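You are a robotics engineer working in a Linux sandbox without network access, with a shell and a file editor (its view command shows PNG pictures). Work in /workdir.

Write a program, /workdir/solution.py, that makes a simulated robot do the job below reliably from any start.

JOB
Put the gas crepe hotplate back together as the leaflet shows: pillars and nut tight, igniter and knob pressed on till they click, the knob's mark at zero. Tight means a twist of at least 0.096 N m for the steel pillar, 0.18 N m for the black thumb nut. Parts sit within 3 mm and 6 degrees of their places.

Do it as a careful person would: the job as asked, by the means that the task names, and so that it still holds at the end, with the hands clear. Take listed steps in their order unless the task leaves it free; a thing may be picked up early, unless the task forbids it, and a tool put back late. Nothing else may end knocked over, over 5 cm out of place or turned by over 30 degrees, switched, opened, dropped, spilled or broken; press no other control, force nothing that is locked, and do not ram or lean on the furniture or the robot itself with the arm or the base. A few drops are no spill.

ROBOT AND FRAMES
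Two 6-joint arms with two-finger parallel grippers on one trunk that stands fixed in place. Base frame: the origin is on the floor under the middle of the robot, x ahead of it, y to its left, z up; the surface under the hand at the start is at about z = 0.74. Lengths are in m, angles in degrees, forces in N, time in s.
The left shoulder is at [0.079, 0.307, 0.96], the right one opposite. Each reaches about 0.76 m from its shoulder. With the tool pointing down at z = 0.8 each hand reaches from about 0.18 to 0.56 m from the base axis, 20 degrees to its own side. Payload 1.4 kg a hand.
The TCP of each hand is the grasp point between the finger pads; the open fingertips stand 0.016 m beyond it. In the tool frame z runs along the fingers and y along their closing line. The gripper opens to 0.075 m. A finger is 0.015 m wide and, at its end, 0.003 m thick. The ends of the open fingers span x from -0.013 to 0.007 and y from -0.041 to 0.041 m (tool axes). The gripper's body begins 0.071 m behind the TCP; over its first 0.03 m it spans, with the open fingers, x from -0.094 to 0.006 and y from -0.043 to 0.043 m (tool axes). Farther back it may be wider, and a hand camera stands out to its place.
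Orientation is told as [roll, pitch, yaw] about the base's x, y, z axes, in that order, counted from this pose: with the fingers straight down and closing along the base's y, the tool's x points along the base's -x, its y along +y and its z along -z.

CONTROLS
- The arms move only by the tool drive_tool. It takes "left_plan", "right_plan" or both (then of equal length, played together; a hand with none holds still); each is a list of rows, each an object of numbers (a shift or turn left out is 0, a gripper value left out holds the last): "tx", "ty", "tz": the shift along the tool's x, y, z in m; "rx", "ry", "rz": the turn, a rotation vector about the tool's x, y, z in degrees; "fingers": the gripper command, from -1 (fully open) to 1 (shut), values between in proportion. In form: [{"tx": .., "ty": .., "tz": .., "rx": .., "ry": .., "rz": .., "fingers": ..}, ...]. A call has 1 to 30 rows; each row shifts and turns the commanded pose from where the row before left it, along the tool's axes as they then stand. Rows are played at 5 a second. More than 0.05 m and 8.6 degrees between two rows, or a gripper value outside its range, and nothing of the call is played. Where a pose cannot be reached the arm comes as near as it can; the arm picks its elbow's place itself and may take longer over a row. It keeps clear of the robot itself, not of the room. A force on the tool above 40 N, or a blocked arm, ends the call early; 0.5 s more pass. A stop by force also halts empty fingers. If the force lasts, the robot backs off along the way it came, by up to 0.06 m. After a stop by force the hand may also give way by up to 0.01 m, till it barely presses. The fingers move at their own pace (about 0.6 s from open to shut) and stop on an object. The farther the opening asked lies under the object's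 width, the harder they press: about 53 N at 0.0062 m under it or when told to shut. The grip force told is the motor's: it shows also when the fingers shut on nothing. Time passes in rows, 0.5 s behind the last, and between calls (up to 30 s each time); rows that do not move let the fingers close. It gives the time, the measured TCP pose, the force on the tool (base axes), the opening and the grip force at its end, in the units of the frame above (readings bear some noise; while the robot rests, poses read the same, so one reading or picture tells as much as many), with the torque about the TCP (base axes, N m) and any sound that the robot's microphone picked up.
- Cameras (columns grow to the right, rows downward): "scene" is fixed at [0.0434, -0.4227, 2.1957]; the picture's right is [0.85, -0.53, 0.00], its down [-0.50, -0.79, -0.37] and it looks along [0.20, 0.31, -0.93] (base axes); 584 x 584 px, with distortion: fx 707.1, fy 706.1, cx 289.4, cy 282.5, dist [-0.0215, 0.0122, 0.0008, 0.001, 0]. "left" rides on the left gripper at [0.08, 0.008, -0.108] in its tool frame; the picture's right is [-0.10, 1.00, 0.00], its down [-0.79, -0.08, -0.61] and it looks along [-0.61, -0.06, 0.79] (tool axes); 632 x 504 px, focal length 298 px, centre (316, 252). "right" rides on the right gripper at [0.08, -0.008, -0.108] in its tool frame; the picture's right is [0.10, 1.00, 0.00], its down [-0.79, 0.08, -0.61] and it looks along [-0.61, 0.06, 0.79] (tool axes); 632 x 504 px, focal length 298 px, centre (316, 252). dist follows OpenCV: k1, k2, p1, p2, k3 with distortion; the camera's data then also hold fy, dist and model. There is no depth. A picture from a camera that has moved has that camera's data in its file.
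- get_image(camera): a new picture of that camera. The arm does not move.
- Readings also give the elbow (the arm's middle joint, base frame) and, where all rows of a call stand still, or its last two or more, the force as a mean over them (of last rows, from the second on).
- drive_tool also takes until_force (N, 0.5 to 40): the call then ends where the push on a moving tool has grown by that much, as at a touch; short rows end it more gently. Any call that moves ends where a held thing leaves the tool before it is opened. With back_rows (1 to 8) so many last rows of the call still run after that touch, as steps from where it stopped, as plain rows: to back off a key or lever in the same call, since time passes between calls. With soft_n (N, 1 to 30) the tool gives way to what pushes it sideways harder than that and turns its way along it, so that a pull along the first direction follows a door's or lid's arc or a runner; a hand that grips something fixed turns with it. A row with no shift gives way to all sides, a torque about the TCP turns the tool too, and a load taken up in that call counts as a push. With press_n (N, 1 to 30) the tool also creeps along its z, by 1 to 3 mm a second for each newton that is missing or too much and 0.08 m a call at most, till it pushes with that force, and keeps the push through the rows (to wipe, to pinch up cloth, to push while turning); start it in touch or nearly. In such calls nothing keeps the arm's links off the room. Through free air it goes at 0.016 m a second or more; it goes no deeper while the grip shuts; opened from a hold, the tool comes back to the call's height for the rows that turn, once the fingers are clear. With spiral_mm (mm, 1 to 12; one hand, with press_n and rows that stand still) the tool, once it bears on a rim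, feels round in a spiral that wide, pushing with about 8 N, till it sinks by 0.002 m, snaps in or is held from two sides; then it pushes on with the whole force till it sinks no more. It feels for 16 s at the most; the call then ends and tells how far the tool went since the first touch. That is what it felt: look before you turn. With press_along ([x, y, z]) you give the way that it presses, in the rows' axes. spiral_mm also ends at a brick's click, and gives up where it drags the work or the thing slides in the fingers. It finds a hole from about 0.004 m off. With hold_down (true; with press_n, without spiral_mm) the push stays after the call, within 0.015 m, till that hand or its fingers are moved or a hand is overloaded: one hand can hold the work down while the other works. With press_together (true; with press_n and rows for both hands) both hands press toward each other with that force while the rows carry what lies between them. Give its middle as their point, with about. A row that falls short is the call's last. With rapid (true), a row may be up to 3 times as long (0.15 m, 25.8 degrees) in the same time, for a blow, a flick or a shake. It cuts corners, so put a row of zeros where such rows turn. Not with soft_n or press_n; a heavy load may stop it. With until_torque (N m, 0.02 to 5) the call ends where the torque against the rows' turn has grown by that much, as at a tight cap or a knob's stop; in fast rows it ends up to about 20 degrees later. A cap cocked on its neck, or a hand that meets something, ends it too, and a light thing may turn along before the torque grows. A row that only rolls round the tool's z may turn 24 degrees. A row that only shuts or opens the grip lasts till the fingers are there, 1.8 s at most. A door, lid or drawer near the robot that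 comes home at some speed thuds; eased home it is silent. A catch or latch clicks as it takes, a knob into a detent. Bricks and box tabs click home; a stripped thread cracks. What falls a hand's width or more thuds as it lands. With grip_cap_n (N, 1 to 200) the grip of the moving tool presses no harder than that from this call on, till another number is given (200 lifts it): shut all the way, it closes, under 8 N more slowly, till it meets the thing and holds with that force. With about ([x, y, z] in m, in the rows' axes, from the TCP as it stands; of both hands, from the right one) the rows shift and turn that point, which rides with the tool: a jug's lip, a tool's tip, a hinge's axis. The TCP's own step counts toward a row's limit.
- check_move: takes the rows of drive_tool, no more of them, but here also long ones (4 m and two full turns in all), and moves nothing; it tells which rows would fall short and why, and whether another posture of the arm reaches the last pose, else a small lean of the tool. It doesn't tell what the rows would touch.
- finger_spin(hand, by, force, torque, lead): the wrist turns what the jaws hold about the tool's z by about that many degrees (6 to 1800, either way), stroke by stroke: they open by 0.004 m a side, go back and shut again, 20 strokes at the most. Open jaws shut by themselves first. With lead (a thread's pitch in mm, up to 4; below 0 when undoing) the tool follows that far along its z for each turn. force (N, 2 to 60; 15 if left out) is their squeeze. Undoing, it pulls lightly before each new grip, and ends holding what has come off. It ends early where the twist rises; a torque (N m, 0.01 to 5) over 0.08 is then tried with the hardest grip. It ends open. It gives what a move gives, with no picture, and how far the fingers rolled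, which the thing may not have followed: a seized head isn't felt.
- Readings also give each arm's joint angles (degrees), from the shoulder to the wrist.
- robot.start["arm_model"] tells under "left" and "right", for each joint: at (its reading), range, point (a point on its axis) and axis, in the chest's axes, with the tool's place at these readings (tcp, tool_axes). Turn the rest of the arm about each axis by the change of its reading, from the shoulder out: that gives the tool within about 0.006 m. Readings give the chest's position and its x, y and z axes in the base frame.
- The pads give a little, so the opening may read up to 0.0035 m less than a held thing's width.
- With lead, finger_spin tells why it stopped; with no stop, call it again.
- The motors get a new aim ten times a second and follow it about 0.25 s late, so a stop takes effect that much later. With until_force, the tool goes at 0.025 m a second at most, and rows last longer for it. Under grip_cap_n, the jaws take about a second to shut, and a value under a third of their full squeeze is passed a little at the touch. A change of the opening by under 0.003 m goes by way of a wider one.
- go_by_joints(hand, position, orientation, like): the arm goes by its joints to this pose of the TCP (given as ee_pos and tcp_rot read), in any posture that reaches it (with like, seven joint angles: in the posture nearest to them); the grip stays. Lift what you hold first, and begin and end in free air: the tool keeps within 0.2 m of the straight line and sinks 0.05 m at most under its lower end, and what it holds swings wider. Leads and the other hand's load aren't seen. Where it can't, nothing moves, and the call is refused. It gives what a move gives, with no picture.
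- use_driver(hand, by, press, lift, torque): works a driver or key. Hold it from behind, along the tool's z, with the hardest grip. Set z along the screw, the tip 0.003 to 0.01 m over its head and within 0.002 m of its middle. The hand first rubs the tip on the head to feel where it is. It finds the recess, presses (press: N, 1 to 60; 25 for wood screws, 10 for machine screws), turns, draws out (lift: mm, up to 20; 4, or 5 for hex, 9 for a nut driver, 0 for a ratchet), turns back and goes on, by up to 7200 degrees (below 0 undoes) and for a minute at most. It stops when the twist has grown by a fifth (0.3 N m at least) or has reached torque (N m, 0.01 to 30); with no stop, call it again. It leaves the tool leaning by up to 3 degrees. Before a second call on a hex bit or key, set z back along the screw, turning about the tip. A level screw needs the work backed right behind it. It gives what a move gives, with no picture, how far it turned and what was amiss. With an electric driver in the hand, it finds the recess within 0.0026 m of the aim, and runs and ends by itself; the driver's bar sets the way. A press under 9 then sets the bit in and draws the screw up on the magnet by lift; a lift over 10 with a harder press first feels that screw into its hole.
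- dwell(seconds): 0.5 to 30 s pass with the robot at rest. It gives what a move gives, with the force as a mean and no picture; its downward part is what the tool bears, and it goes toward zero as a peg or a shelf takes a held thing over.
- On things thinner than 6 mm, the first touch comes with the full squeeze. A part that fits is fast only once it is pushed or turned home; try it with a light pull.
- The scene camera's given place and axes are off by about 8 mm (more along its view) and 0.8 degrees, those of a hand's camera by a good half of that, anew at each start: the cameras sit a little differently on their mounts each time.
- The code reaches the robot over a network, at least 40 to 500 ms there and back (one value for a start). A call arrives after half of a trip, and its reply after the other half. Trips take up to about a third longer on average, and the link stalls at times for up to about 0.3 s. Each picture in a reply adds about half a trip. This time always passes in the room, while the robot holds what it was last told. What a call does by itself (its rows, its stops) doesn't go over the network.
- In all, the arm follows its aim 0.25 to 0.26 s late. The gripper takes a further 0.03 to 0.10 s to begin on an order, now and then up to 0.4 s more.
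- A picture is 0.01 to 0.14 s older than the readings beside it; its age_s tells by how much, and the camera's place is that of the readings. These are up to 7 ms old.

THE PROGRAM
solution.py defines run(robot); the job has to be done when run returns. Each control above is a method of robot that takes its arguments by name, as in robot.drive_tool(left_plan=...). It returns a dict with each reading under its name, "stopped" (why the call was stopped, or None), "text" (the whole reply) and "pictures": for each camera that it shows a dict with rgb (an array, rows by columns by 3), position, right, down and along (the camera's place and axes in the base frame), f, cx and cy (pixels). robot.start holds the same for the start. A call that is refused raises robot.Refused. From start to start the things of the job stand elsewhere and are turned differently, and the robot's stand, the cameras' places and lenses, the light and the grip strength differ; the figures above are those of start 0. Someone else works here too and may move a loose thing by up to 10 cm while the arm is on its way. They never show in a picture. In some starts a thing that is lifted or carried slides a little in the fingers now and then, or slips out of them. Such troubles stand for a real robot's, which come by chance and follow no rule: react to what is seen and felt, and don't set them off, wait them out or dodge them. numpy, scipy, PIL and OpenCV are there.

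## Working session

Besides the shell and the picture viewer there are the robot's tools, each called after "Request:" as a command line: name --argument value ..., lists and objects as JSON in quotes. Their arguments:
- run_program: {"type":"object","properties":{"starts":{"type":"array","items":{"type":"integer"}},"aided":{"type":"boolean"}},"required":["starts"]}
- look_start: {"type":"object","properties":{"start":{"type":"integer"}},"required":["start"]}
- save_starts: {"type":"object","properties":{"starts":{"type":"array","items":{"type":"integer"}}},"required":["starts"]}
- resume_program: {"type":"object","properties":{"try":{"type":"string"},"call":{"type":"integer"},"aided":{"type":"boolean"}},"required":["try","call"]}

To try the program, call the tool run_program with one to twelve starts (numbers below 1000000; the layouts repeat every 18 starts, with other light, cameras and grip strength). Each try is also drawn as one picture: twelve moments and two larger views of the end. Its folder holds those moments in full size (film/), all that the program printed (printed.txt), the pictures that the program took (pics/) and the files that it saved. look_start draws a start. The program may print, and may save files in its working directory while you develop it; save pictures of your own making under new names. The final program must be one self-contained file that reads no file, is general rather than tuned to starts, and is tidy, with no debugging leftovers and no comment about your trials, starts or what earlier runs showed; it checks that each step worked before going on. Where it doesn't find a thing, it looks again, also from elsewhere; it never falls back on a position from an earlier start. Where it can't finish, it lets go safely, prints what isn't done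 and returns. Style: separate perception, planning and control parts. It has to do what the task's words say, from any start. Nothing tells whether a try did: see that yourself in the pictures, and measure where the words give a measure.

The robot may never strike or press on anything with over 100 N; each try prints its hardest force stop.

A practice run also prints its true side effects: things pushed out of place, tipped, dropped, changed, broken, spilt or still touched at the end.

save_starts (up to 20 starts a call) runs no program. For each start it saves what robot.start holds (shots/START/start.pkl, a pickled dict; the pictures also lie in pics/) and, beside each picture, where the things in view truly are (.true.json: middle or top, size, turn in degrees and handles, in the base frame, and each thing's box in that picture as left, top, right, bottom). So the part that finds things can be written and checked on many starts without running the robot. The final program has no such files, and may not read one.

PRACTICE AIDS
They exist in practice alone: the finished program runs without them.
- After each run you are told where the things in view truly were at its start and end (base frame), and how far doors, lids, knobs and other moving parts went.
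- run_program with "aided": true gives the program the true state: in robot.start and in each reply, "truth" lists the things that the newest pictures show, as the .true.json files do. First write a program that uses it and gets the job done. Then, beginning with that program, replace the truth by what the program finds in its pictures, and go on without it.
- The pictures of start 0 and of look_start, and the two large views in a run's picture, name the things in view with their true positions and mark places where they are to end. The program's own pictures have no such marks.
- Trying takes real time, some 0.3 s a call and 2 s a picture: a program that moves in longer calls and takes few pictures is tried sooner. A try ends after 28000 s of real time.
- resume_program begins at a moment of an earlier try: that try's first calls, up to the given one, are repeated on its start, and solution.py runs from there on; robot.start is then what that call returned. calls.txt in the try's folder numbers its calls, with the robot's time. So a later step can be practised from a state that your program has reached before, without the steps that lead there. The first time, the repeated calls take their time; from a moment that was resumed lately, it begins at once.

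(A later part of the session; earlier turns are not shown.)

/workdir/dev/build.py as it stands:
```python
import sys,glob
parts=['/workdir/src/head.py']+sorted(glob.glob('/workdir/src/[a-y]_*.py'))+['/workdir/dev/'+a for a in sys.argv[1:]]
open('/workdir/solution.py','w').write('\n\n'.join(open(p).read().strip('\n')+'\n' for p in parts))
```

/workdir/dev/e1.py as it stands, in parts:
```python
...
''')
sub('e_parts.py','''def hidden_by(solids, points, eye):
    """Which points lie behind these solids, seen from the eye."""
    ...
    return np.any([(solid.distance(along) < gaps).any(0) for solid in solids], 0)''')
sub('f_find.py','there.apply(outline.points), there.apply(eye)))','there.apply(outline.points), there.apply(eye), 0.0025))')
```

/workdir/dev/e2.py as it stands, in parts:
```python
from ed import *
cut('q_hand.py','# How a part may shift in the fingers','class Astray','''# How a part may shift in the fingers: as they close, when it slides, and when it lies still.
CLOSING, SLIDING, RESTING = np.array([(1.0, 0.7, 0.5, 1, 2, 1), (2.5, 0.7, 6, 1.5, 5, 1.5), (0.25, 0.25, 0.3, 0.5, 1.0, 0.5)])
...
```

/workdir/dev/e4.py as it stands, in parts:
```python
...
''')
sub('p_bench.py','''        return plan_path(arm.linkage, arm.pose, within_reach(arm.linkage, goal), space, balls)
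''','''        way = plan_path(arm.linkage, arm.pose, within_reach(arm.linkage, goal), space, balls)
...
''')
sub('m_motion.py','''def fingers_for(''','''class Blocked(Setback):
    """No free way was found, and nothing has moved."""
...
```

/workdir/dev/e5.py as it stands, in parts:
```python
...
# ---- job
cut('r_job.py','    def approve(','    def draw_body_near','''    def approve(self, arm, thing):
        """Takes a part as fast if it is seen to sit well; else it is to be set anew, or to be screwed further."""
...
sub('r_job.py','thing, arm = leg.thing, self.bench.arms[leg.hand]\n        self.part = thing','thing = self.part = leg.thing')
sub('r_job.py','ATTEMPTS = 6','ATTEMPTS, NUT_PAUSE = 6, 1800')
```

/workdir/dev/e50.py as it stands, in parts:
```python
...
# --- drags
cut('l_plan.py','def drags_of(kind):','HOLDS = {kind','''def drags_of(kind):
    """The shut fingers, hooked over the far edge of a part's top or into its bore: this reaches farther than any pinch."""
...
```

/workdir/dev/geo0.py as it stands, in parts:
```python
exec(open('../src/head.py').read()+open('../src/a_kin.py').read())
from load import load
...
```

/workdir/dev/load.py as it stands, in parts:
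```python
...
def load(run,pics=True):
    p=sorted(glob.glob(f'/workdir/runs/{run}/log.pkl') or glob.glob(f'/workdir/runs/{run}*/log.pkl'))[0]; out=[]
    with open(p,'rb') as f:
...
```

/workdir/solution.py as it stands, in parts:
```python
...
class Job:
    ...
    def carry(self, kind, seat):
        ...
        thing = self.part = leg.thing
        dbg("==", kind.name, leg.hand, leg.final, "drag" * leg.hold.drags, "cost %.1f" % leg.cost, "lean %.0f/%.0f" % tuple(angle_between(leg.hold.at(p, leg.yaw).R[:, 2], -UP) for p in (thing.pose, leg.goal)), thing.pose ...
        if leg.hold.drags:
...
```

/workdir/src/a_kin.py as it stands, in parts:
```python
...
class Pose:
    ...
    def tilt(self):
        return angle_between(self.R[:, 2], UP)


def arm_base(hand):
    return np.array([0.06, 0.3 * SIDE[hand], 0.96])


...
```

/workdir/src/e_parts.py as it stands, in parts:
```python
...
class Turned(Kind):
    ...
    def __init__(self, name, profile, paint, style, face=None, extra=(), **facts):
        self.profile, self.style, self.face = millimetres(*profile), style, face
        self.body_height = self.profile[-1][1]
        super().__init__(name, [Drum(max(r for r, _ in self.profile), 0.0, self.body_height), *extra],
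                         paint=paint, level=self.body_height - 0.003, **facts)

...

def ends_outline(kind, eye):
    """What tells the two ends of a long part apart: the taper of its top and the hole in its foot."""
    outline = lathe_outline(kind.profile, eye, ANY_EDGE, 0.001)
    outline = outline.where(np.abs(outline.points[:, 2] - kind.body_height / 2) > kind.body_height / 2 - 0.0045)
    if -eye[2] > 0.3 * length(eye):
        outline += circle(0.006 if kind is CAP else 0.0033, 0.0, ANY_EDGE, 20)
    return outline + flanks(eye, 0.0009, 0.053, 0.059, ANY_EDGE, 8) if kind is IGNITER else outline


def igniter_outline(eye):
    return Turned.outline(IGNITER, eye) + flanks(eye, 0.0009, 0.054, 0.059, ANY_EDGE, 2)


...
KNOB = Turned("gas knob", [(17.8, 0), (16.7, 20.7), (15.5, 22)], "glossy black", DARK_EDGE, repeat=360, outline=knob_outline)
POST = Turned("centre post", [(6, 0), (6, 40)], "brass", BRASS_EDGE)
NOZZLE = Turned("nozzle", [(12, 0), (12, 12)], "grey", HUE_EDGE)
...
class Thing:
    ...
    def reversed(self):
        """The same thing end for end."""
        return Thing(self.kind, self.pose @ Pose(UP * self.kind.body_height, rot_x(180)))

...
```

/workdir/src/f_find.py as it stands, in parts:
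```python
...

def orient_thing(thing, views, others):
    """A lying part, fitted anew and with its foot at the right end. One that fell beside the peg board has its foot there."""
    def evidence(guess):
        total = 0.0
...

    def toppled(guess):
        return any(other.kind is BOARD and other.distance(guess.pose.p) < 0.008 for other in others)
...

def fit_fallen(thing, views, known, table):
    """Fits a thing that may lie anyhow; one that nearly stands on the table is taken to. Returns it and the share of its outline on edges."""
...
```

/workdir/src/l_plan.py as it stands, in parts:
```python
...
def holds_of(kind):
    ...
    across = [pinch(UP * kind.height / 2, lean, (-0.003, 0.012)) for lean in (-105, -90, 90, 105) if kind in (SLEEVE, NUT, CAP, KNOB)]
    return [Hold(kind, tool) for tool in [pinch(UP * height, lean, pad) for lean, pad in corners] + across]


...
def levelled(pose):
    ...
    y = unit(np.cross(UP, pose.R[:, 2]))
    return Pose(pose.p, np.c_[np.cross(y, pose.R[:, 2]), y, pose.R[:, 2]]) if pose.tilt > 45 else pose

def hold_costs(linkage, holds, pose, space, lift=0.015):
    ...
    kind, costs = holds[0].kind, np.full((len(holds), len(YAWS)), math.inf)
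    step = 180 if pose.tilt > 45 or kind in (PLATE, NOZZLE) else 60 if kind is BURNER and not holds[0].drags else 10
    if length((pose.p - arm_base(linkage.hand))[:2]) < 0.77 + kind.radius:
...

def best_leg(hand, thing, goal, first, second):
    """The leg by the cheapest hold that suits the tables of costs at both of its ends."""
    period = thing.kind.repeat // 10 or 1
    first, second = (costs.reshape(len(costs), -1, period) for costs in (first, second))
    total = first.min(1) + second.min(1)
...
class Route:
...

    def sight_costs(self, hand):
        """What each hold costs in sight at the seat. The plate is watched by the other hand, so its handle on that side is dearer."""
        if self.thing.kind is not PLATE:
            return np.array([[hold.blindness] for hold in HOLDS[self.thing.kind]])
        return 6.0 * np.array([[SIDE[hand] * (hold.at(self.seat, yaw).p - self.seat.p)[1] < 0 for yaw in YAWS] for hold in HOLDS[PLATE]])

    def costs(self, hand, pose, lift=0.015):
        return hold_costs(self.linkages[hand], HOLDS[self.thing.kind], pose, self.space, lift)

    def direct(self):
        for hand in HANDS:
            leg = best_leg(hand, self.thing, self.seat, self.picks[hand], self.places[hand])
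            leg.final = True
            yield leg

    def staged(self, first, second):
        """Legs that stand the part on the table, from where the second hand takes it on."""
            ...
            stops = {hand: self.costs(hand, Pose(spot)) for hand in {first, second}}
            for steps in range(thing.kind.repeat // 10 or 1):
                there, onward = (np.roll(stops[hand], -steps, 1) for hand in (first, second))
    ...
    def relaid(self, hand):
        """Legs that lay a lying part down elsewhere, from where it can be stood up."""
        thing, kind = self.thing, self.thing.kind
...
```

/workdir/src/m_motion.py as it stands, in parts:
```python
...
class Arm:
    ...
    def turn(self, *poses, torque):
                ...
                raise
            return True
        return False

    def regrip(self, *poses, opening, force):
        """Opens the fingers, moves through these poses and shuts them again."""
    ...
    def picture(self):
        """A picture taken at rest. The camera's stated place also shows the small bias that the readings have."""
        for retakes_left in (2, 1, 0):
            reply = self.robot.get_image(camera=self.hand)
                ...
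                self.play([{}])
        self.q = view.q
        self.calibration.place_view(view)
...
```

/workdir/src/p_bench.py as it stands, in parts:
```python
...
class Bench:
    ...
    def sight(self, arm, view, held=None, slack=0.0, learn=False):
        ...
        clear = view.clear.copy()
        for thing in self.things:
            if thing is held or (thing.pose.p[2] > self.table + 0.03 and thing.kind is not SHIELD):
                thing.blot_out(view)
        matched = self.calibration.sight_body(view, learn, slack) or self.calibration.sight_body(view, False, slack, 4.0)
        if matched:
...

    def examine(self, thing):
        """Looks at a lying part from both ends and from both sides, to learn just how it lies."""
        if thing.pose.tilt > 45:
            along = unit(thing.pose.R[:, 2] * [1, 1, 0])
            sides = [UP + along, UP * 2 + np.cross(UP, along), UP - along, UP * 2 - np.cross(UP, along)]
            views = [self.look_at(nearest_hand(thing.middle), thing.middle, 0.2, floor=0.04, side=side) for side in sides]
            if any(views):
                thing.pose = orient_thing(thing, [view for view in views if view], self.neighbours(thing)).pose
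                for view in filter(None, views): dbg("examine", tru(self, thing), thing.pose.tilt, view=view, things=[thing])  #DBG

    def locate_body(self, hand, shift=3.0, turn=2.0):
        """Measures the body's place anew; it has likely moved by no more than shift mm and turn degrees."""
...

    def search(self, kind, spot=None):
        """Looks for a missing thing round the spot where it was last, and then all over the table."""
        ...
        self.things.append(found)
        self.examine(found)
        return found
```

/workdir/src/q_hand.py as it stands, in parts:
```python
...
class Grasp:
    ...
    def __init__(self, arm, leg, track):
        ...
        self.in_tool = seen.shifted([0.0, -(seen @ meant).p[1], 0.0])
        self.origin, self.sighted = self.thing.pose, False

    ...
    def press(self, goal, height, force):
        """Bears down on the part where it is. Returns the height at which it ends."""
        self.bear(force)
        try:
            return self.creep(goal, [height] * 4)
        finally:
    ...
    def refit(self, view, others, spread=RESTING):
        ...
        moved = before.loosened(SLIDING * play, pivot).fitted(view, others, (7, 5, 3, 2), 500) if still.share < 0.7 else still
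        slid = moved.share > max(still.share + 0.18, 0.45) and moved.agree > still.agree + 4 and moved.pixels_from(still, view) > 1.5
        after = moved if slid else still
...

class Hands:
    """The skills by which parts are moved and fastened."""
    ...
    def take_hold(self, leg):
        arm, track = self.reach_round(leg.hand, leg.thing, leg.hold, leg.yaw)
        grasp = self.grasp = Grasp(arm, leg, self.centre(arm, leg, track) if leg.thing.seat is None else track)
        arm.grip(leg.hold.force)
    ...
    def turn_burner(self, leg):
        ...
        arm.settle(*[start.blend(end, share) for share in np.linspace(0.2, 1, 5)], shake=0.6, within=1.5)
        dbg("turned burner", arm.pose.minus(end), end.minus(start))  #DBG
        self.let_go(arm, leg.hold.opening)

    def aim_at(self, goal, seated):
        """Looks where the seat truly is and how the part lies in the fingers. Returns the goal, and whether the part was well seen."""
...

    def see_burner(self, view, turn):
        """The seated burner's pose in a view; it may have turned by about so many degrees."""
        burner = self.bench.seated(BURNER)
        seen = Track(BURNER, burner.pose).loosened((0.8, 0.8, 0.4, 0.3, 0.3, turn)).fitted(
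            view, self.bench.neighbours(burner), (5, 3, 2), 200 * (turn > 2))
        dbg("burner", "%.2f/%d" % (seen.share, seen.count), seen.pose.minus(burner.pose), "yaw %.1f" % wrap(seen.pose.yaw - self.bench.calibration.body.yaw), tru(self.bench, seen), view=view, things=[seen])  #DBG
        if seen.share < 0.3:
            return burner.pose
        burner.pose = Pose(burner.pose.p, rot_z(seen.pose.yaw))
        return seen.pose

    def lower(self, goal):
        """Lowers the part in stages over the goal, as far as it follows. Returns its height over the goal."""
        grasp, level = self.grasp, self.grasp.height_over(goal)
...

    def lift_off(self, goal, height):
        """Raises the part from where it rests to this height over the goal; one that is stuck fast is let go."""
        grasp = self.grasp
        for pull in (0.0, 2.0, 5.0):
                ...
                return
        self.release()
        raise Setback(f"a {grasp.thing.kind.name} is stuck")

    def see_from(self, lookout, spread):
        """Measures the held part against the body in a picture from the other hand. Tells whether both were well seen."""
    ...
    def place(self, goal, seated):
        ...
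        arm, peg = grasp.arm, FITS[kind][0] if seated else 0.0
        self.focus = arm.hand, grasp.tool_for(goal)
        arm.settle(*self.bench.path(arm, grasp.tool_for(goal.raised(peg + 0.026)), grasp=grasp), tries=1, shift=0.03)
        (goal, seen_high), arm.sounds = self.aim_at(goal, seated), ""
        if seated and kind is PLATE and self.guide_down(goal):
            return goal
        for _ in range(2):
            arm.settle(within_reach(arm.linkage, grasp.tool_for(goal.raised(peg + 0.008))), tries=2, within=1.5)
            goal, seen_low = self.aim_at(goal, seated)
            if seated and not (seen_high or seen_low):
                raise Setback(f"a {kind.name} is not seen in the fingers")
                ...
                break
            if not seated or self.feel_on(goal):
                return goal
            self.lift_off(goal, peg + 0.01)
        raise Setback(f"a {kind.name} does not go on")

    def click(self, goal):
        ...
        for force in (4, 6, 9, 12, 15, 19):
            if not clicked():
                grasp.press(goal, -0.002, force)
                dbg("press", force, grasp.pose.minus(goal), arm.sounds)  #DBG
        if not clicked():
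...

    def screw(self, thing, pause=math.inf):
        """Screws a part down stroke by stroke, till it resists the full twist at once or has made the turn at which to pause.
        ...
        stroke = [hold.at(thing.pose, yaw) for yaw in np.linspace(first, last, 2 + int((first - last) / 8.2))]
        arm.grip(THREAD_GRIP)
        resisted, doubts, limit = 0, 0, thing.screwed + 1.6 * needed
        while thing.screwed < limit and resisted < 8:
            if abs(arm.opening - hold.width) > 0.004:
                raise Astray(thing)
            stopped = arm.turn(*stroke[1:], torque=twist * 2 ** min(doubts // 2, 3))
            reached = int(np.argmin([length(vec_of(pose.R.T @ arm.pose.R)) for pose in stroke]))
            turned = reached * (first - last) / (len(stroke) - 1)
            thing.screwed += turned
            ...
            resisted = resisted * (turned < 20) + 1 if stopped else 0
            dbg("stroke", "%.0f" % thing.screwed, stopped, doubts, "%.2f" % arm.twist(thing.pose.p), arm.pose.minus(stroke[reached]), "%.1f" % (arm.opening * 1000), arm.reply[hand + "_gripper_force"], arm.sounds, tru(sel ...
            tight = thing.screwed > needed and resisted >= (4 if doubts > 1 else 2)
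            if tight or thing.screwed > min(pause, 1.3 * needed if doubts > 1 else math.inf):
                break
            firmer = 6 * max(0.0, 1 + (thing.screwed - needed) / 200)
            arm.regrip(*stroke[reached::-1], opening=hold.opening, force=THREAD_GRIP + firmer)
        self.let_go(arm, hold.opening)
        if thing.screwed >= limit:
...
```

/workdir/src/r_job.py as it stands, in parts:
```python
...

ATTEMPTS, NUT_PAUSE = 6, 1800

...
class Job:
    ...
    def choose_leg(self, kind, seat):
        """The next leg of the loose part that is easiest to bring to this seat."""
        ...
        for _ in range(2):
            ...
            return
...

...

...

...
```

View /workdir/view/a.png

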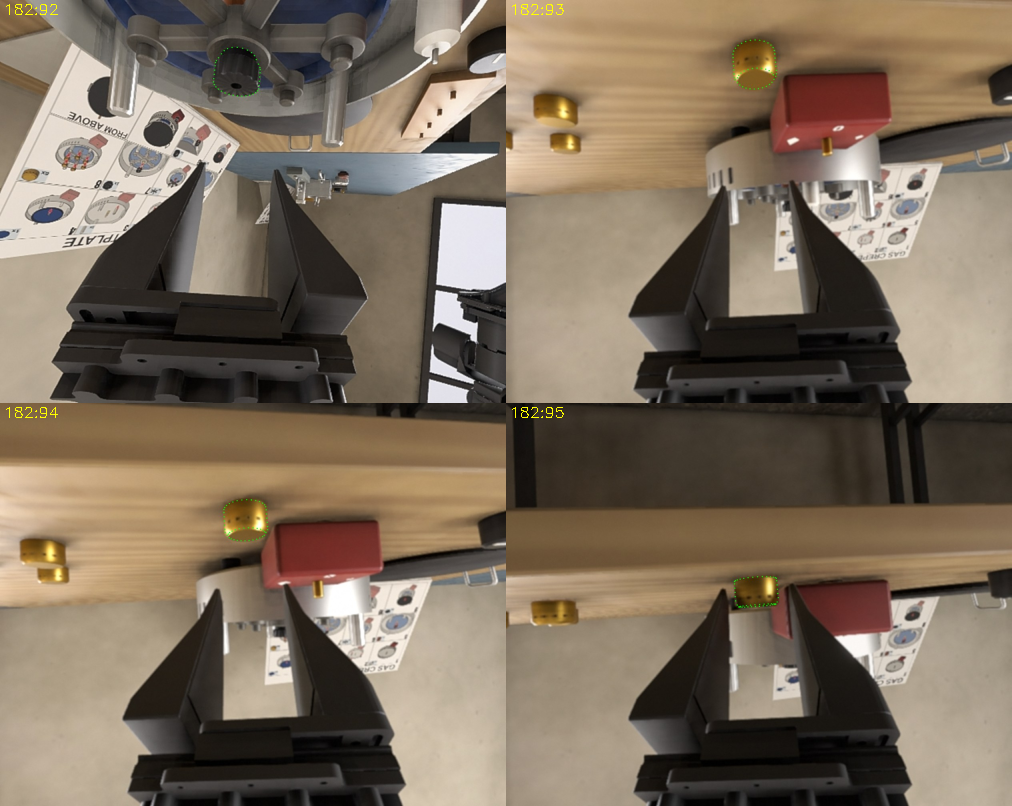

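```bash
cd /workdir/dev; cat > e51.py <<'EOF'
import sys; sys.path.insert(0,'/workdir/dev')
from ed import *
# --- poses that lie / are upended
sub('a_kin.py','''        return angle_between(self.R[:, 2], UP)
''','''        return angle_between(self.R[:, 2], UP)

    @property
    def lies(self):
        return 45 < self.tilt < 135
''')
sub('l_plan.py','''pose.R[:, 2]]) if pose.tilt > 45 else pose''','''pose.R[:, 2]]) if pose.lies else pose''')
sub('l_plan.py','''step = 180 if pose.tilt > 45 or kind''','''step = 180 if pose.lies or kind''')
sub('l_plan.py','''    return [Hold(kind, tool) for tool in [pinch(UP * height, lean, pad) for lean, pad in corners] + across]
''','''    upended = [kind.end_for_end @ pinch(np.array([-0.003, 0.0, height]), lean, (0.004, 0.017)) for lean in (37, 44, 50) if kind in TWO_ENDED]
    return [Hold(kind, tool) for tool in [pinch(UP * height, lean, pad) for lean, pad in corners] + across + upended]
''')
sub('e_parts.py','''        self.body_height = self.profile[-1][1]
''','''        self.body_height = self.profile[-1][1]
        self.end_for_end = Pose(UP * self.body_height, rot_x(180))
''')
sub('e_parts.py','''self.pose @ Pose(UP * self.kind.body_height, rot_x(180)))''','''self.pose @ self.kind.end_for_end)''')
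sub('e_parts.py','''POST = Turned(''','''TWO_ENDED = (NUT, CAP, KNOB)
POST = Turned(''')
cut('e_parts.py','def ends_outline','def igniter_outline','''def ends_outline(kind, eye):
    """What tells the two ends of a round part apart: its tapers, the hole in its foot and what it has on top."""
    outline = lathe_outline(kind.profile, eye, ANY_EDGE, 0.001)
    outline = outline.where(np.abs(outline.points[:, 2] - kind.body_height / 2) > kind.body_height / 2 - 0.0045)
    if -eye[2] > 0.3 * length(eye) and kind is not NUT:
        outline += circle(0.0062 if kind is CAP else 0.0033, 0.0, ANY_EDGE, 20)
    if eye[2] > 0.3 * length(eye) and kind is KNOB:
        outline += mark_outline(eye)
    return outline + flanks(eye, 0.0009, 0.053, 0.059, ANY_EDGE, 8) if kind is IGNITER else outline


''')
sub('l_plan.py','''    period = thing.kind.repeat // 10 or 1
    first, second''','''    period = steps_of(thing)
    first, second''')
sub('l_plan.py','''def best_leg(''','''def steps_of(thing):
    """How many of the yaws it takes till a part looks the same again; a fallen knob's mark is not known."""
    return max(1, thing.kind.repeat // 10) if thing.pose.tilt < 45 else 1


def best_leg(''')
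sub('l_plan.py','range(thing.kind.repeat // 10 or 1)','range(steps_of(thing))')
sub('l_plan.py','''            leg.final = True
            yield leg''','''            leg.final = True
            if self.thing.kind is KNOB and self.thing.pose.tilt > 45:
                leg.cost = math.inf
            yield leg''')
sub('l_plan.py','''"""Legs that lay a lying part down elsewhere, from where it can be stood up."""''','''"""Legs that lay a fallen part on its side elsewhere, from where it can be stood up."""''')
# --- knob sight
cut('l_plan.py','    def sight_costs','    def costs','''    def sight_costs(self, hand):
        """What each hold costs in sight at the seat.

        The plate is watched by the other hand, so its handle on that side is dearer; with the knob, the camera must stay off the plate."""
        kind, seat = self.thing.kind, self.seat
        costs = np.array([[hold.blindness] for hold in HOLDS[kind]])
        if kind not in (PLATE, KNOB):
            return costs
        tools = [[hold.at(seat, yaw) for yaw in YAWS] for hold in HOLDS[kind]]
        if kind is PLATE:
            return 6.0 * np.array([[SIDE[hand] * (tool.p - seat.p)[1] < 0 for tool in row] for row in tools])
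        outward = np.array([[(seat.inv() @ tool @ MOUNT[hand]).p[0] for tool in row] for row in tools])
        return costs + (np.maximum(0.045 - outward, 0) / 0.025) ** 2

''')
# --- examine
cut('p_bench.py','    def examine','    def locate_body','''    def examine(self, thing):
        """Looks at a part that may have fallen from several sides, to learn just how it rests."""
        along = unit(thing.pose.R[:, 2] * [1, 1, 0]) if thing.pose.lies else bearing(0)
        sides = [UP + along, UP * 2 + np.cross(UP, along), UP - along, UP * 2 - np.cross(UP, along)]
        views = [self.look_at(nearest_hand(thing.middle), thing.middle, 0.2, floor=0.04, side=side) for side in sides]
        if any(views):
            thing.pose = orient_thing(thing, [view for view in views if view], self.neighbours(thing)).pose
            for view in filter(None, views): dbg("examine", tru(self, thing), thing.pose.tilt, view=view, things=[thing])  #DBG

''')
sub('p_bench.py','''        for thing in self.things:
            self.examine(thing)
''','''        for thing in self.things:
            if thing.pose.lies:
                self.examine(thing)
''')
sub('p_bench.py','''        self.examine(found)
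''','''        if found.pose.tilt > 45 or kind in TWO_ENDED:
            self.examine(found)
''')
cut('f_find.py','def orient_thing','    def evidence','''def orient_thing(thing, views, others):
    """A part that may have fallen, fitted anew and with its foot at the right end. One that fell beside the peg board has its foot there."""
''')
cut('f_find.py','    def toppled','def fit_fallen','''    def likelihood(guess):
        if not guess.pose.lies:
            return evidence(guess) + 12 * (guess.pose.tilt < 45)
        return evidence(guess) + 12 * any(other.kind is BOARD and other.distance(guess.pose.p) < 0.008 for other in others)

    spread = LYING if thing.pose.tilt > 2 else (3, 3, 0.3, 0.2, 0.2, 4)
    thing = fit_thing(thing, views, spread, (9, 5, 3, 2), others)[0]
    guesses = [fit_thing(end, views, spread, (5, 3, 2), others)[0] for end in (thing, thing.reversed())]
    dbg("ends", [evidence(guess) for guess in guesses], [likelihood(guess) for guess in guesses], guesses[0].middle * 1000, guesses[0].pose.R[:, 2])  #DBG
    return max(guesses, key=likelihood)


''')
# --- retakes
cut('m_motion.py','        for retakes_left in (2, 1, 0):','        self.q = view.q','''        earlier = np.full(3, math.inf)
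        for retakes_left in (2, 1, 0):
            reply = self.robot.get_image(camera=self.hand)
            self.sounds += str(reply.get("heard", ""))
            view = View(reply["pictures"][self.hand], self.hand, self.opening, self.advance)
            shift = forward(self.hand, view.q).p - forward(self.hand, self.q).p
            repeated = length(shift - earlier) < 0.0004
            if repeated or (length(shift) < 0.0015 and np.abs(view.q - self.q).max() * self.steadiness(self.q) < 0.5):
                self.bias = self.bias + (0.6 if repeated else 0.3) * shift
                break
            dbg("retake", shift * 1000, view.q - self.q)  #DBG
            earlier = shift
            if retakes_left:
                self.play([{}])
''')
# --- grasp
sub('q_hand.py','''self.origin, self.sighted = self.thing.pose, False''','''self.origin, self.sighted, self.pressed = self.thing.pose, False, False''')
sub('q_hand.py','''        self.bear(force)
        try:''','''        self.bear(force)
        self.pressed = True
        try:''')
cut('q_hand.py','        slid = moved.share >','class Hands','''        apart, rise = moved.pixels_from(still, view), (pivot.inv() @ moved.pose).minus(pivot.inv() @ before.pose)[2]
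        slid = moved.share > max(still.share + 0.18, 0.45) and moved.agree > still.agree + 4 and apart > 1.5 and (rise < 5 or self.pressed)
        after = moved if slid else still
        dbg("in hand", "%.2f|%.2f/%d" % (still.share, moved.share, moved.count), (pivot.inv() @ after.pose).minus(pivot.inv() @ before.pose), "SLID" * int(slid), "apart %.1f rise %.1f" % (apart, rise), view=view, things=[after])  #DBG
        if after.share > 0.35:
            self.track, self.in_tool = after, tool.inv() @ after.pose
        self.thing.pose = tool @ self.in_tool
        return after.share > 0.35 or (max(still.share, moved.share) > 0.22 and apart < 2.0)


''')
sub('q_hand.py','''            if seated and not (seen_high or seen_low):''','''            if seated and not (seen_high or seen_low or grasp.thing.setbacks):''')
cut('q_hand.py','    def lift_off','        grasp = self.grasp','''    def lift_off(self, goal, height):
        """Raises the part from where it rests to this height over the goal. Tells whether it came, or is fast on its peg."""
''')
sub('q_hand.py','''                return
        self.release()
        raise Setback(f"a {grasp.thing.kind.name} is stuck")
''','''                return True
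        dbg("!! stuck")  #DBG
        return False
''')
sub('q_hand.py','''            if not seated or self.feel_on(goal):
                return goal
            self.lift_off(goal, peg + 0.01)
''','''            if not seated or self.feel_on(goal) or not self.lift_off(goal, peg + 0.01):
                return goal
''')
sub('q_hand.py','''        if not clicked():
            self.lift_off(goal, FITS[grasp.thing.kind][0] + 0.01)
            raise''','''        if not clicked() and self.lift_off(goal, FITS[grasp.thing.kind][0] + 0.01):
            raise''')
sub('q_hand.py','''        self.focus = arm.hand, grasp.tool_for(goal)
        arm.settle(*self.bench.path(arm, grasp.tool_for(goal.raised(peg + 0.026)), grasp=grasp), tries=1, shift=0.03)
''','''        self.focus, focus = None, (arm.hand, grasp.tool_for(goal))
        try:
            arm.settle(*self.bench.path(arm, grasp.tool_for(goal.raised(peg + 0.026)), grasp=grasp), tries=1, shift=0.03)
        finally:
            self.focus = focus if grasp.firm else None
''')
sub('q_hand.py','''            if abs(arm.opening - hold.width) > 0.004:
                raise Astray(thing)''','''            if abs(arm.opening - hold.width) > 0.008:
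                raise Astray(thing)''')
# --- burner
cut('q_hand.py','    def see_burner','    def lower','''    def see_burner(self, view, turn):
        """The seated burner's pose in a view; it has likely turned by no more than about so many degrees."""
        burner = self.bench.seated(BURNER)
        for spin in (turn, 15.0):
            seen = Track(BURNER, burner.pose).loosened((0.8, 0.8, 0.4, 0.3, 0.3, spin)).fitted(
                view, self.bench.neighbours(burner), (5, 3, 2), 200 * (spin > 2))
            dbg("burner", "%.2f/%d" % (seen.share, seen.count), seen.pose.minus(burner.pose), "yaw %.1f" % wrap(seen.pose.yaw - self.bench.calibration.body.yaw), tru(self.bench, seen), view=view, things=[seen])  #DBG
            if seen.share > 0.3:
                burner.pose = Pose(burner.pose.p, rot_z(seen.pose.yaw))
                return seen.pose
        return burner.pose

''')
cut('q_hand.py','    def screw','        arm.grip(THREAD_GRIP)','''    def reach_for_stroke(self, thing, backward=False):
        """Brings the open fingers round a threaded part. Returns the arm, its hold, and the turn and the tool's poses of one stroke."""
        space = self.bench.space.without(thing)
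        thing.pose = self.bench.calibration.body @ thing.seat.raised(0.0012)
        plans = {hand: plan_stroke(linkage, thing.kind, thing.pose, space) for hand, linkage in self.bench.linkages.items()}
        hand = max(HANDS, key=lambda hand: plans[hand][0] if plans[hand] else -math.inf)
        if not plans[hand]:
            raise Setback(f"a {thing.kind.name} cannot be turned")
        _, hold, first, last = plans[hand]
        dbg("strokes", hand, first, last, angle_between(hold.tool.R[:, 2], -UP))  #DBG
        yaws = np.linspace(first, last, 2 + int((first - last) / 8.2))[::-1 if backward else 1]
        arm, _ = self.reach_round(hand, thing, hold, yaws[0])
        return arm, hold, first - last, [hold.at(thing.pose, yaw) for yaw in yaws]

    def slacken(self, thing):
        """Undoes a tight part by a short stroke."""
        arm, hold, _, stroke = self.reach_for_stroke(thing, backward=True)
        arm.grip(200)
        arm.move(*stroke[1:7])
        self.let_go(arm, hold.opening)

    def screw(self, thing):
        """Screws a part down stroke by stroke, till it resists the full twist at once.

        Stops that come too early are the joints' own friction; then it takes more twist to stop a stroke."""
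        needed, twist = THREADS[thing.kind]
        arm, hold, swing, stroke = self.reach_for_stroke(thing)
''')
sub('q_hand.py','''        arm.grip(THREAD_GRIP)
''','''
        def grip_force():
            return THREAD_GRIP + 6 * max(0.0, 1 + (thing.screwed - needed) / 200)

        arm.grip(grip_force())
''')
sub('q_hand.py','turned = reached * (first - last) / (len(stroke) - 1)','turned = reached * swing / (len(stroke) - 1)')
sub('q_hand.py','arm.reply[hand + "_gripper_force"], arm.sounds, tru','arm.reply[arm.hand + "_gripper_force"], arm.sounds, tru')
sub('q_hand.py','''            if tight or thing.screwed > min(pause, 1.3 * needed if doubts > 1 else math.inf):
                break
            firmer = 6 * max(0.0, 1 + (thing.screwed - needed) / 200)
            arm.regrip(*stroke[reached::-1], opening=hold.opening, force=THREAD_GRIP + firmer)
''','''            if tight or (doubts > 1 and thing.screwed > 1.3 * needed):
                break
            arm.regrip(*stroke[reached::-1], opening=hold.opening, force=grip_force())
''')
# --- job
sub('r_job.py','ATTEMPTS, NUT_PAUSE = 6, 1800','ATTEMPTS = 6')
sub('r_job.py','''            for thing in sorted(loose, key=lambda thing: (thing.setbacks, thing.pose.tilt > 45, length(thing.middle - body.p))):
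''','''            for thing in sorted(loose, key=rank):
''')
sub('r_job.py','''        bench, body = self.bench, self.bench.calibration.body
        for _ in range(2):
''','''        bench, body = self.bench, self.bench.calibration.body

        def rank(thing):
            return length(thing.pose.p - (body @ seat).p) > 0.015, thing.setbacks, thing.pose.tilt > 45, length(thing.middle - body.p)

        for _ in range(2):
''')
sub('r_job.py','''        hands.pick(leg)
        goal = hands.place(leg.goal, leg.final)''','''        fallen = thing.pose.tilt > 45
        hands.pick(leg)
        goal = hands.place(leg.goal, leg.final)''')
sub('r_job.py','''        self.bench.calibration.bare &= not (leg.final and kind is SHIELD)
''','''        self.bench.calibration.bare &= not (leg.final and kind is SHIELD)
        self.bench.shunned.clear()
        if kind is KNOB and fallen and not goal.lies:
            self.bench.find_anew(thing)
''')
sub('r_job.py','''            bench.things.remove(lost)
            bench.search(lost.kind, lost.middle).setbacks = lost.setbacks - 1
''','''            bench.find_anew(lost).setbacks = lost.setbacks - 1
''')
sub('p_bench.py','''    def search(self, kind, spot=None):''','''    def find_anew(self, thing):
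        self.things.remove(thing)
        return self.search(thing.kind, thing.middle)

    def search(self, kind, spot=None):''')
cut('r_job.py','    def fasten','        for _ in range(2):\n            self.hands.screw','''    def tighten(self, thing):
        """Screws a part tight; if it is then seen to stand proud of its seat, it is screwed on."""
''')
sub('r_job.py','''seems to stand {proud:.0f} mm proud.")
        thing.fast = True
''','''seems to stand {proud:.0f} mm proud.")

    def burner_turn(self):
        """The leg that turns the burner back if it has crept round under the nut, else None."""
        bench, burner, view = self.bench, self.bench.seated(BURNER), self.bench.arm.picture()
        if burner is None: return None  #DBG
        bench.sight(bench.arm, view)
        turn = (bench.calibration.body.yaw + burner.seat.yaw - self.hands.see_burner(view, 5.0).yaw + 30) % 60 - 30
        return plan_burner_turn(bench.linkages, burner, turn, bench.space) if abs(turn) > LEEWAY[BURNER][2] else None

    def fasten(self, thing):
        """Makes a threaded part tight, the nut with the burner straight under it."""
        self.tighten(thing)
        for _ in range(3 if thing.kind is NUT else 0):
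            if self.burner_turn() is None:
                break
            self.hands.slacken(thing)
            for _ in range(3):
                leg = self.burner_turn()
                if leg is None:
                    break
                dbg("== turn burner", leg.hand, leg.goal.minus(leg.thing.pose), leg.cost)  #DBG
                self.hands.turn_burner(leg)
            self.tighten(thing)
        thing.fast = True
''')
cut('r_job.py','    def straighten_burner','    def mount','')
sub('q_hand.py','''        dbg("turned burner", arm.pose.minus(end), end.minus(start))  #DBG
''','''        dbg("turned burner", arm.pose.minus(end), end.minus(start))  #DBG
        burner = self.bench.seated(BURNER)
        burner.pose = leg.goal @ leg.thing.pose.inv() @ burner.pose
''')
sub('r_job.py','''        trouble, self.bench.body_checked = None, False
''','''        trouble, self.bench.body_checked = None, False
        self.bench.shunned.clear()
''')
EOF
python3 e51.py; python3 build.py rec.py exE.py mode.py; python3 names.py | grep undefined; grep -n "tilt > 45\|tilt < 45" ../src/*.py | cut -c1-170; ls ../runs/022_start169; ls ../runs/022_start169/pics | head -3; cat common.py | head -50
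```

```text
../src/f_find.py:115:            return evidence(guess) + 12 * (guess.pose.tilt < 45)
../src/f_find.py:153:    half = int((kind.radius + (kind.height / 2 if pose.tilt > 45 else 0) + 0.014) / CELL)
../src/f_find.py:165:        return first.pose.tilt < 45 and second.distance(first.pose.raised(0.003).p) < -0.001
../src/f_find.py:255:        if depth_within(self.border, thing.middle) < (0.005 if thing.pose.tilt > 45 else -0.004):
../src/f_find.py:257:        on_board = thing.pose.tilt < 45 and thing.pose.p[2] > self.table + BOARD_TOP / 2
../src/f_find.py:266:            views, lying, seed_height = best_views(self.views, seed, 5), seed.pose.tilt > 45, seed.pose.p[2]
../src/k_space.py:91:            if thing.pose.tilt < 45:
../src/l_plan.py:133:    return max(1, thing.kind.repeat // 10) if thing.pose.tilt < 45 else 1
../src/l_plan.py:202:            if self.thing.kind is KNOB and self.thing.pose.tilt > 45:
../src/l_plan.py:254:                if thing.pose.tilt > 45 and dearer_than(self.picks[hand].min() + 2 * STAGING_COST + 6):
../src/l_plan.py:256:            if thing.pose.tilt < 45 and thing.kind in DRAGS and min(costs.min() for costs in self.picks.values()) > 6:
../src/p_bench.py:266:        if found.pose.tilt > 45 or kind in TWO_ENDED:
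../src/r_job.py:25:            return length(thing.pose.p - (body @ seat).p) > 0.015, thing.setbacks, thing.pose.tilt > 45, length(thing.middle - body.p)
../src/r_job.py:45:        fallen = thing.pose.tilt > 45
calls.txt
dbg
film.png
found.pkl
printed.txt
solution.py
trace.txt
import sys,glob
for _f in ['head.py']+sorted(x.split('/')[-1] for x in glob.glob('/workdir/src/[a-y]_*.py')):
    exec(compile(open('/workdir/src/'+_f).read(),'/workdir/src/'+_f,'exec'))
from load import load
np.set_printoptions(precision=4,suppress=True,linewidth=170)
def views(run):
    V=[];w={'left':.075,'right':.075}
    for n,name,kw,r,t in load(run):
        for h in HANDS: w[h]=r.get(h+'_width',w[h])
        if name!='get_image' or kw['camera']=='scene': continue
        h=kw['camera']; v=View(r['pictures'][h],h,w[h]); v.n=n; v.truth=r.get('truth'); V.append(v)
    return V
def draw(v,items,s=2,box=None):
    im=cv2.resize(v.rgb.astype(np.uint8),None,fx=s,fy=s,interpolation=cv2.INTER_CUBIC)
    for uv,col in items:
        for u in np.reshape(uv,(-1,2)):
            if np.abs(u).max()<3000: cv2.circle(im,tuple(np.rint(((u+.5)*s-.5)*8).astype(int)),8,col,-1,cv2.LINE_AA,3)
    if box is not None: im=im[int(box[1]*s):int(box[3]*s),int(box[0]*s):int(box[2]*s)]
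    return im
def tile(ims,cols,path='/workdir/view/a.png'):
    h=max(i.shape[0] for i in ims);w=max(i.shape[1] for i in ims)
    ims=[np.pad(i,((0,h-i.shape[0]),(0,w-i.shape[1]),(0,0))) for i in ims]
    while len(ims)%cols: ims.append(ims[0]*0)
    cv2.imwrite(path,np.vstack([np.hstack(ims[i:i+cols]) for i in range(0,len(ims),cols)])[...,::-1])
def ortho_img(v,pose,x0,x1,y0,y1,z,res=.00025):
    """top view: rows = +x downward, cols = +y"""
    X,Y=np.meshgrid(np.arange(x0,x1,res),np.arange(y0,y1,res),indexing='ij')
    return cv2.remap(v.rgb,np.float32(v.project(pose.apply(np.stack([X,Y,0*X+z],-1)))),None,1)
def plot(curves,xr,yr,size=200):
    im=np.full((size,size,3),255,np.uint8); f=lambda x,y:np.c_[(np.array(x)-xr[0])/(xr[1]-xr[0])*size,(yr[1]-np.array(y))/(yr[1]-yr[0])*size].astype(np.int32)
    cv2.rectangle(im,(0,0),(size-1,size-1),(0,0,0))
    for x,y,c in curves: cv2.polylines(im,[f(x,y)],False,c,1,cv2.LINE_AA)
    return im
def calibrated(run,hands=('left',),count=5):
    V=views(run); C=Calibration(); first=True
    for h in hands:
        W=[v for v in V if v.hand==h][:count]; C.learn_mount(W)
        if first: C.put_body(Pose(find_red_box(W[0],C.table)+[.145,0,0]),15,6); first=False
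        for v in W: C.place_view(v); C.sight_body(v); C.solve(True)
    return C
def find_red_box(v,t): return max(red_patches(v,t),key=lambda p:-abs(p[1]))
def dbg(*a,**k): print(*[np.round(np.array(x,float),2).tolist() if isinstance(x,list) else x for x in a])ls: cannot access '../runs/022_start169/pics': No such file or directory
```

```bash
cd /workdir/dev; du -sh ../runs/*/log.pkl | sort -k2 | awk '{print $1,$2}' | sed 's#../runs/##; s#/log.pkl##' | tr '\n' ';'; echo; cat rec.py | head -50; cat load.py; cat replay.py | head -40; ls ../runs/*/pics -d | wc -l; df -h /workdir | tail -1
```

```text
16M 004_start0;13M 005_start0;12M 005_start7;7.3M 006_start0;7.2M 007_start0;1.5M 008_start0;1.6M 008_start1;1.6M 008_start3;1.6M 008_start5;1.1M 009_start0;4.2M 010_start0;2.3M 011_start0;2.6M 012_start0;4.7M 013_start0;12M 015_start36;12M 015_start38;13M 015_start39;13M 015_start41;12M 015_start43;13M 015_start44;12M 015_start45;12M 015_start48;13M 015_start49;12M 015_start50;12M 015_start51;12M 015_start52;14M 016_start55;16M 016_start58;17M 016_start60;21M 016_start64;24M 016_start65;15M 016_start71;39M 017_start73;20M 017_start76;39M 018_start100;34M 018_start101;27M 018_start107;32M 018_start90;15M 018_start91;15M 018_start94;14M 018_start95;33M 018_start96;17M 019_start108;15M 019_start110;16M 019_start111;19M 019_start115;16M 019_start116;15M 019_start117;16M 019_start122;15M 019_start123;14M 019_start124;14M 022_start163;15M 022_start164;15M 022_start165;14M 022_start167;15M 022_start170;14M 022_start174;17M 022_start175;26M 022_start177;
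import pickle, time as _time, os
class Rec:
    """development wrapper: logs every call and reply; can replay the calls of an earlier try first"""
    def __init__(s,robot,replay=None,upto=0):
        s._r=robot; s.start=robot.start; s.Refused=robot.Refused; s._f=open('log.pkl','wb'); s.n=0; s.t=0; s.truth=[]; s.old=[]; s.upto=upto
        if replay:
            with open(replay,'rb') as f:
                while True:
                    try: e=pickle.load(f)
                    except Exception: break
                    if e[1]!='note' and e[0]<=upto: s.old.append(e)
            for e in s.old:
                for c in e[3]['pictures'].values(): c['rgb']=cv2.imdecode(c['rgb'],1)
            s.start=s.old[0][3]
        s._put('start',{},s.start)
    def _put(s,name,kw,r):
        s.t=r.get('time_s',s.t); s.truth=r.get('truth',s.truth)
        r=dict(r); r.pop('arm_model',None)
        r['pictures']={c:{**p,'rgb':cv2.imencode('.png',p['rgb'])[1]} for c,p in r.get('pictures',{}).items()}
        pickle.dump((s.n,name,kw,r,_time.time()),s._f); s._f.flush()
    def note(s,**kw): s._put('note',kw,{})
    def __getattr__(s,name):
        f=getattr(s._r,name)
        def g(**kw):
            s.n+=1
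            if s.n<=s.upto:
                e=s.old[s.n]; assert e[1]==name,(s.n,e[1],name)
                s._put(name,e[2],e[3])
                if 'refused' in e[3]: raise s.Refused(e[3]['refused'])
                return e[3]
            try: r=f(**kw)
            except s.Refused as e: s._put(name,kw,{'refused':str(e)}); raise
            s._put(name,kw,r); return r
        return g
import pickle,cv2,glob,numpy as np
def load(run,pics=True):
    p=sorted(glob.glob(f'/workdir/runs/{run}/log.pkl') or glob.glob(f'/workdir/runs/{run}*/log.pkl'))[0]; out=[]
    with open(p,'rb') as f:
        while True:
            try: n,name,kw,r,t=pickle.load(f)
            except Exception: break
            if pics:
                for c in r['pictures'].values(): c['rgb']=cv2.imdecode(c['rgb'],1)
            out.append((n,name,kw,r,t))
    return out
import sys,os,glob,time
def replay(run,upto=10**9,src=None):
    d=glob.glob('/workdir/runs/'+run)[0]; G={'__name__':'x'}
    exec(compile(open(src or d+'/solution.py').read(),'sol','exec'),G)
    class Stop(BaseException): pass
    class Fake:
        start={}; Refused=type('Refused',(Exception,),{})
        def __getattr__(s,n):
            def f(**k): raise Stop()
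            return f
    os.makedirs('/tmp/rp',exist_ok=True); os.chdir('/tmp/rp')
    import pickle
    n=0
    with open(d+'/log.pkl','rb') as f:
        while True:
            try: n=pickle.load(f)[0]
            except Exception: break
    robot=G['DBG'].robot=G['Rec'](Fake(),d+'/log.pkl',min(n,upto)); G['DBG'].f=open('trace.txt','w')
    job=G['Job'](robot)
    try: job.work()
    except (Stop,Exception) as e: print('ended',repr(e),robot.n)
    return G,job
2
/dev/vda        252G  3.5G   78G   5% /
```

```bash
cd /workdir/dev; cat > z32.py <<'EOF'
import sys,os,glob,pickle,numpy as np
def go(run):
    d=glob.glob('/workdir/runs/'+run)[0]; G={'__name__':'x'}
    exec(compile(open('/workdir/solution.py').read(),'sol','exec'),G)
    class Stop(BaseException): pass
    class Fake:
        start={}; Refused=type('Refused',(Exception,),{})
        def __getattr__(s,n):
            def f(**k): raise Stop()
            return f
    w='/tmp/rp'+run; os.makedirs(w,exist_ok=True); os.chdir(w)
    robot=G['DBG'].robot=G['Rec'](Fake(),d+'/log.pkl',130); G['DBG'].f=open('trace.txt','w'); robot.upto=len(robot.old)-1
    job=G['Job'](robot); keep={}
    old=G['Chart'].find
    def find(s,w): r=old(s,w); keep['v']=s.views; keep['t']=r; raise Stop()
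    G['Chart'].find=find
    try: job.bench.survey()
    except (Stop,Exception) as e: 
        if 'v' not in keep: print(run,'ended',repr(e),robot.n); return
    b=job.bench; b.things=keep['t']; o=[]
    def dbg(*a,**k): o.append('%.0f/%.0f'%tuple(a[1]))
    G['dbg']=dbg
    for t in b.things:
        if t.kind in G['TWO_ENDED']:
            o.append(t.kind.name.split()[-1]); G['orient_thing'](t,G['best_views'](keep['v'],t,4),b.neighbours(t))
    print(run,' '.join(o),flush=True)
for r in sys.argv[1:]: go(r)
EOF
(timeout 400 python3 z32.py 022_start163 022_start165 022_start174 & timeout 400 python3 z32.py 022_start164 022_start170 022_start177; wait) 2>&1 | cut -c1-250
```

```text
022_start163 ended AssertionError((1, 'drive_tool', 'get_image')) 1
022_start165 ended AssertionError((1, 'drive_tool', 'get_image')) 1
022_start174 ended AssertionError((1, 'drive_tool', 'get_image')) 1
022_start164 ended AssertionError((1, 'drive_tool', 'get_image')) 1
022_start170 ended AssertionError((1, 'drive_tool', 'get_image')) 1
022_start177 ended AssertionError((1, 'drive_tool', 'get_image')) 1
```

```bash
cd /workdir/dev; python3 - <<'EOF'
s=open('z32.py').read()
s=s.replace("exec(compile(open('/workdir/solution.py').read(),'sol','exec'),G)","exec(compile(open(d+'/solution.py').read(),'sol','exec'),G); N={'__name__':'y'}; exec(compile(open('/workdir/solution.py').read(),'sol','exec'),N)")
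s=s[:s.index("    G['dbg']=dbg")]+'''    N['dbg']=dbg; K={k.name:k for k in N['INVENTORY']}
    T=[N['Thing'](K[t.kind.name],N['Pose'](t.pose.p,t.pose.R)) for t in b.things]
    for v in keep['v']: v.camera=N['Pose'](v.camera.p,v.camera.R)
    for t in T:
        if t.kind in N['TWO_ENDED']:
            o.append(t.kind.name.split()[-1]); N['orient_thing'](t,N['best_views'](keep['v'],t,4),[u for u in T if u is not t and np.linalg.norm(u.middle-t.middle)<.1])
    print(run,' '.join(o),flush=True)
for r in sys.argv[1:]: go(r)
'''
open('z32.py','w').write(s)
EOF
(timeout 400 python3 z32.py 022_start163 022_start165 022_start174 & timeout 400 python3 z32.py 022_start164 022_start170 022_start177; wait) 2>&1 | cut -c1-250
```

```text
022_start164 nut 36/10 knob 16/-26 cap 18/29 cap 41/32 cap 14/11 cap 43/34 cap 10/29 cap -1/-4
022_start163 nut 19/-1 knob 81/-21 cap 54/42 cap 32/11 cap 27/1 cap 37/19 cap 25/5 cap 20/-2
022_start170 nut 47/38 knob 66/9 cap 38/22 cap 10/-7 cap 45/28 cap 38/20 cap 45/26 cap 44/28
022_start165 nut 25/-0 knob 55/-78 cap 51/31 cap -14/-39 cap 1/-21 cap 30/9 cap 17/-12 cap 22/0
022_start177 ended Setback("the left camera could not be matched with the hotplate's body") 19
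022_start174 nut 40/27 knob 92/-27 cap 20/-1 cap -11/-42 cap 7/-18 cap 6/-2 cap 46/20 cap 20/-13
```

```bash
cd /workdir/dev; ./f.sh 186 0 3000 '|zzz' 150 | grep -E "T1[0-9][0-9]" | head -12; grep -E "examine" ../runs/023_start193/trace.txt | head -4 | cut -c1-120; python3 - <<'EOF'
import cv2,numpy as np,glob
ims=[]
for st,ks in (('193',(85,86,87,88,92,93,94,95)),):
    for k in ks:
        im=cv2.imread('/workdir/runs/023_start%s/dbg/%03d.jpg'%(st,k)); g=(im[...,1].astype(int)>200)&(im[...,0]<80)&(im[...,2]<80)
        ys,xs=np.nonzero(g)
        if len(ys)==0: continue
        cy,cx=int(ys.mean()),int(xs.mean()); p=np.pad(im,((140,140),(140,140),(0,0)))
        ims.append(p[cy:cy+280,cx:cx+280])
while len(ims)%4: ims.append(ims[0]*0)
cv2.imwrite('/workdir/view/a.png',np.vstack([np.hstack(ims[i:i+4]) for i in range(0,len(ims),4)]))
EOF
grep -n "_EDGE\b.*=\|_HOLE.*=" ../src/b_vision.py ../src/c_shapes.py | head; sed -n '/^class Edges/,/^def fit_edges/p' ../src/b_vision.py | head -70
```

```text
458 1321s search brass flame cap 6 [656.9 57.8 741.4] 0.0 tru [0.7 -0.3 -0.1] T180 Y93 z0 
462 1331s watch 0.65/54 [0. 2. 2.6 -0. -0.1 -0.] tru [0.7 1.7 2.5] T180 Y93 z0 #74
465 1337s watch 0.57/54 [0.1 -0.8 -0.1 -0. 0. -0.] tru [0.8 1. 2.3] T180 Y93 z0 #75
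626 1690s watch 0.53/54 [-0.4 1.7 0.4 0. 0. -0.] tru [2.3 2.6 0.3] T180 Y113 z0 #131
628 1694s watch 0.52/54 [-0.6 0.7 0.2 0.1 0.1 0.] tru [1.8 3.3 0.5] T180 Y113 z0 #132
636 1712s sight True drift [0.1 0.3 -0.3 0.2 0.1 -0.] part [0.9 3.3 30.9 9.3 -5.7 -0.1] tru [1.2 1.3 -1.9] T179 Y151 z107 
638 1716s sight True drift [0.2 -0.2 -0.3 0.3 0.1 -0.1] part [0.6 -0.1 17.4 0.2 -0.5 -0.] tru [0.7 0.8 -1.2] T169 Y150 z91 
668 1787s sight True drift [0.2 0.4 -0.3 0.3 0.1 -0.1] part [0.9 1.4 16.9 0.2 -0.2 -0.1] tru [1.1 1.2 -1.7] T169 Y150 z91 
715 1900s watch 0.61/54 [2. 2. 0.7 0. 0. -0.] tru [1.9 2.3 0.6] T180 Y92 z0 #143
717 1903s watch 0.67/54 [-0.2 0.2 0.6 0. -0. -0.] tru [1.7 2.5 1.1] T180 Y92 z0 #144
727 1927s sight True drift [-0.3 0. -0. 0. 0.1 -0.] part [-2.1 -0.4 34.6 -8.2 6. 0.] tru [-0.3 0. -0.1] T180 Y-30 z109 
729 1931s sight True drift [-0.4 -0.4 -0.4 -0.1 0.2 -0.1] part [-0.2 -1. 16.6 -0.7 0.7 -0.2] tru [0.2 -0.1 -0.] T170 Y-30 z89 
589 1605s examine tru [ 3.7 -0.1  1.7] T180 Y27 z44 56.112376281914294 #89
589 1605s examine tru [ 3.7 -0.1  1.7] T180 Y27 z44 56.112376281914294 #90
589 1605s examine tru [ 3.7 -0.1  1.7] T180 Y27 z44 56.112376281914294 #91
589 1605s examine tru [ 3.7 -0.1  1.7] T180 Y27 z44 56.112376281914294 #92
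../src/b_vision.py:22:ANY_EDGE = (1.0, 0.8, 0.8, 0)
../src/b_vision.py:23:HUE_EDGE = (0.25, 1.0, 1.0, 0)
../src/b_vision.py:24:BRIGHT_EDGE = (1.0, 0.0, 0.0, 1)
../src/b_vision.py:25:DARK_EDGE = (-1.0, 0.0, 0.0, 1)
../src/b_vision.py:26:BRASS_EDGE = (-0.3, 1.0, 0.0, 1)
../src/b_vision.py:27:RED_EDGE = (-0.3, 0.0, 1.0, 1)
../src/b_vision.py:28:BLUE_EDGE = (0.0, -1.0, 0.0, 1)
../src/b_vision.py:29:BLUE_HOLE = (0.0, 1.0, 0.0, 1)
../src/b_vision.py:30:GREY_EDGE = (0.0, -1.0, -0.5, 1)
class Edges:
    """Edges found in a view beside the samples of an outline."""

    def __init__(self, view, outline, to_camera, reach):
        seen = outline.moved(to_camera)
        uv, normal = edge_normals(view, seen)
        keep = view.shows(uv) & (seen.points[:, 2] > 0.02)
        uv, normal, style = uv[keep], normal[keep], outline.style[keep]
        steps = np.arange(-reach - 1, reach + 1.01, 0.5)
        line = uv[:, None] + normal[:, None] * steps[:, None]
        side = (normal[:, ::-1] * [1, -1])[:, None] * 1.2
        profile = (view.sample(line) + view.sample(line + side) + view.sample(line - side)) / 3
        strength = edge_strength(profile[:, :-2] - profile[:, 2:], style[:, None]) * view.shows(line[:, 1:-1])
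        inner = strength[:, 1:-1]
        peaks = inner * (inner >= strength[:, :-2]) * (inner >= strength[:, 2:])
        best = np.argmax(peaks * np.exp(-0.7 * (steps[2:-2] / reach) ** 2), 1)
        rows = np.arange(len(uv))
        before, at, after = (strength[rows, best + k] for k in range(3))
        offset = steps[2:-2][best] + 0.25 * np.clip((before - after) / np.minimum(before - 2 * at + after, -1e-6), -1, 1)
        self.view, self.kept = view, keep
        self.points, self.normal = outline.points[keep], normal
        self.found = uv + normal * offset[:, None]
        self.weight = np.clip((peaks[rows, best] - 1.5) / 5.0, 0, 1)

    def misses(self, to_camera):
        return ((self.view.pixels(to_camera.apply(self.points)) - self.found) * self.normal).sum(1)

    def support(self, to_camera, within=1.0, swell=0.0):
        """How many samples lie on a clear edge."""
        return float((self.weight * (np.abs(self.misses(to_camera) + swell) < within)).sum())


def fit_edges(sights, x, mean, spread, reaches, noise=0.6, swell=lambda x: 0.0):
```

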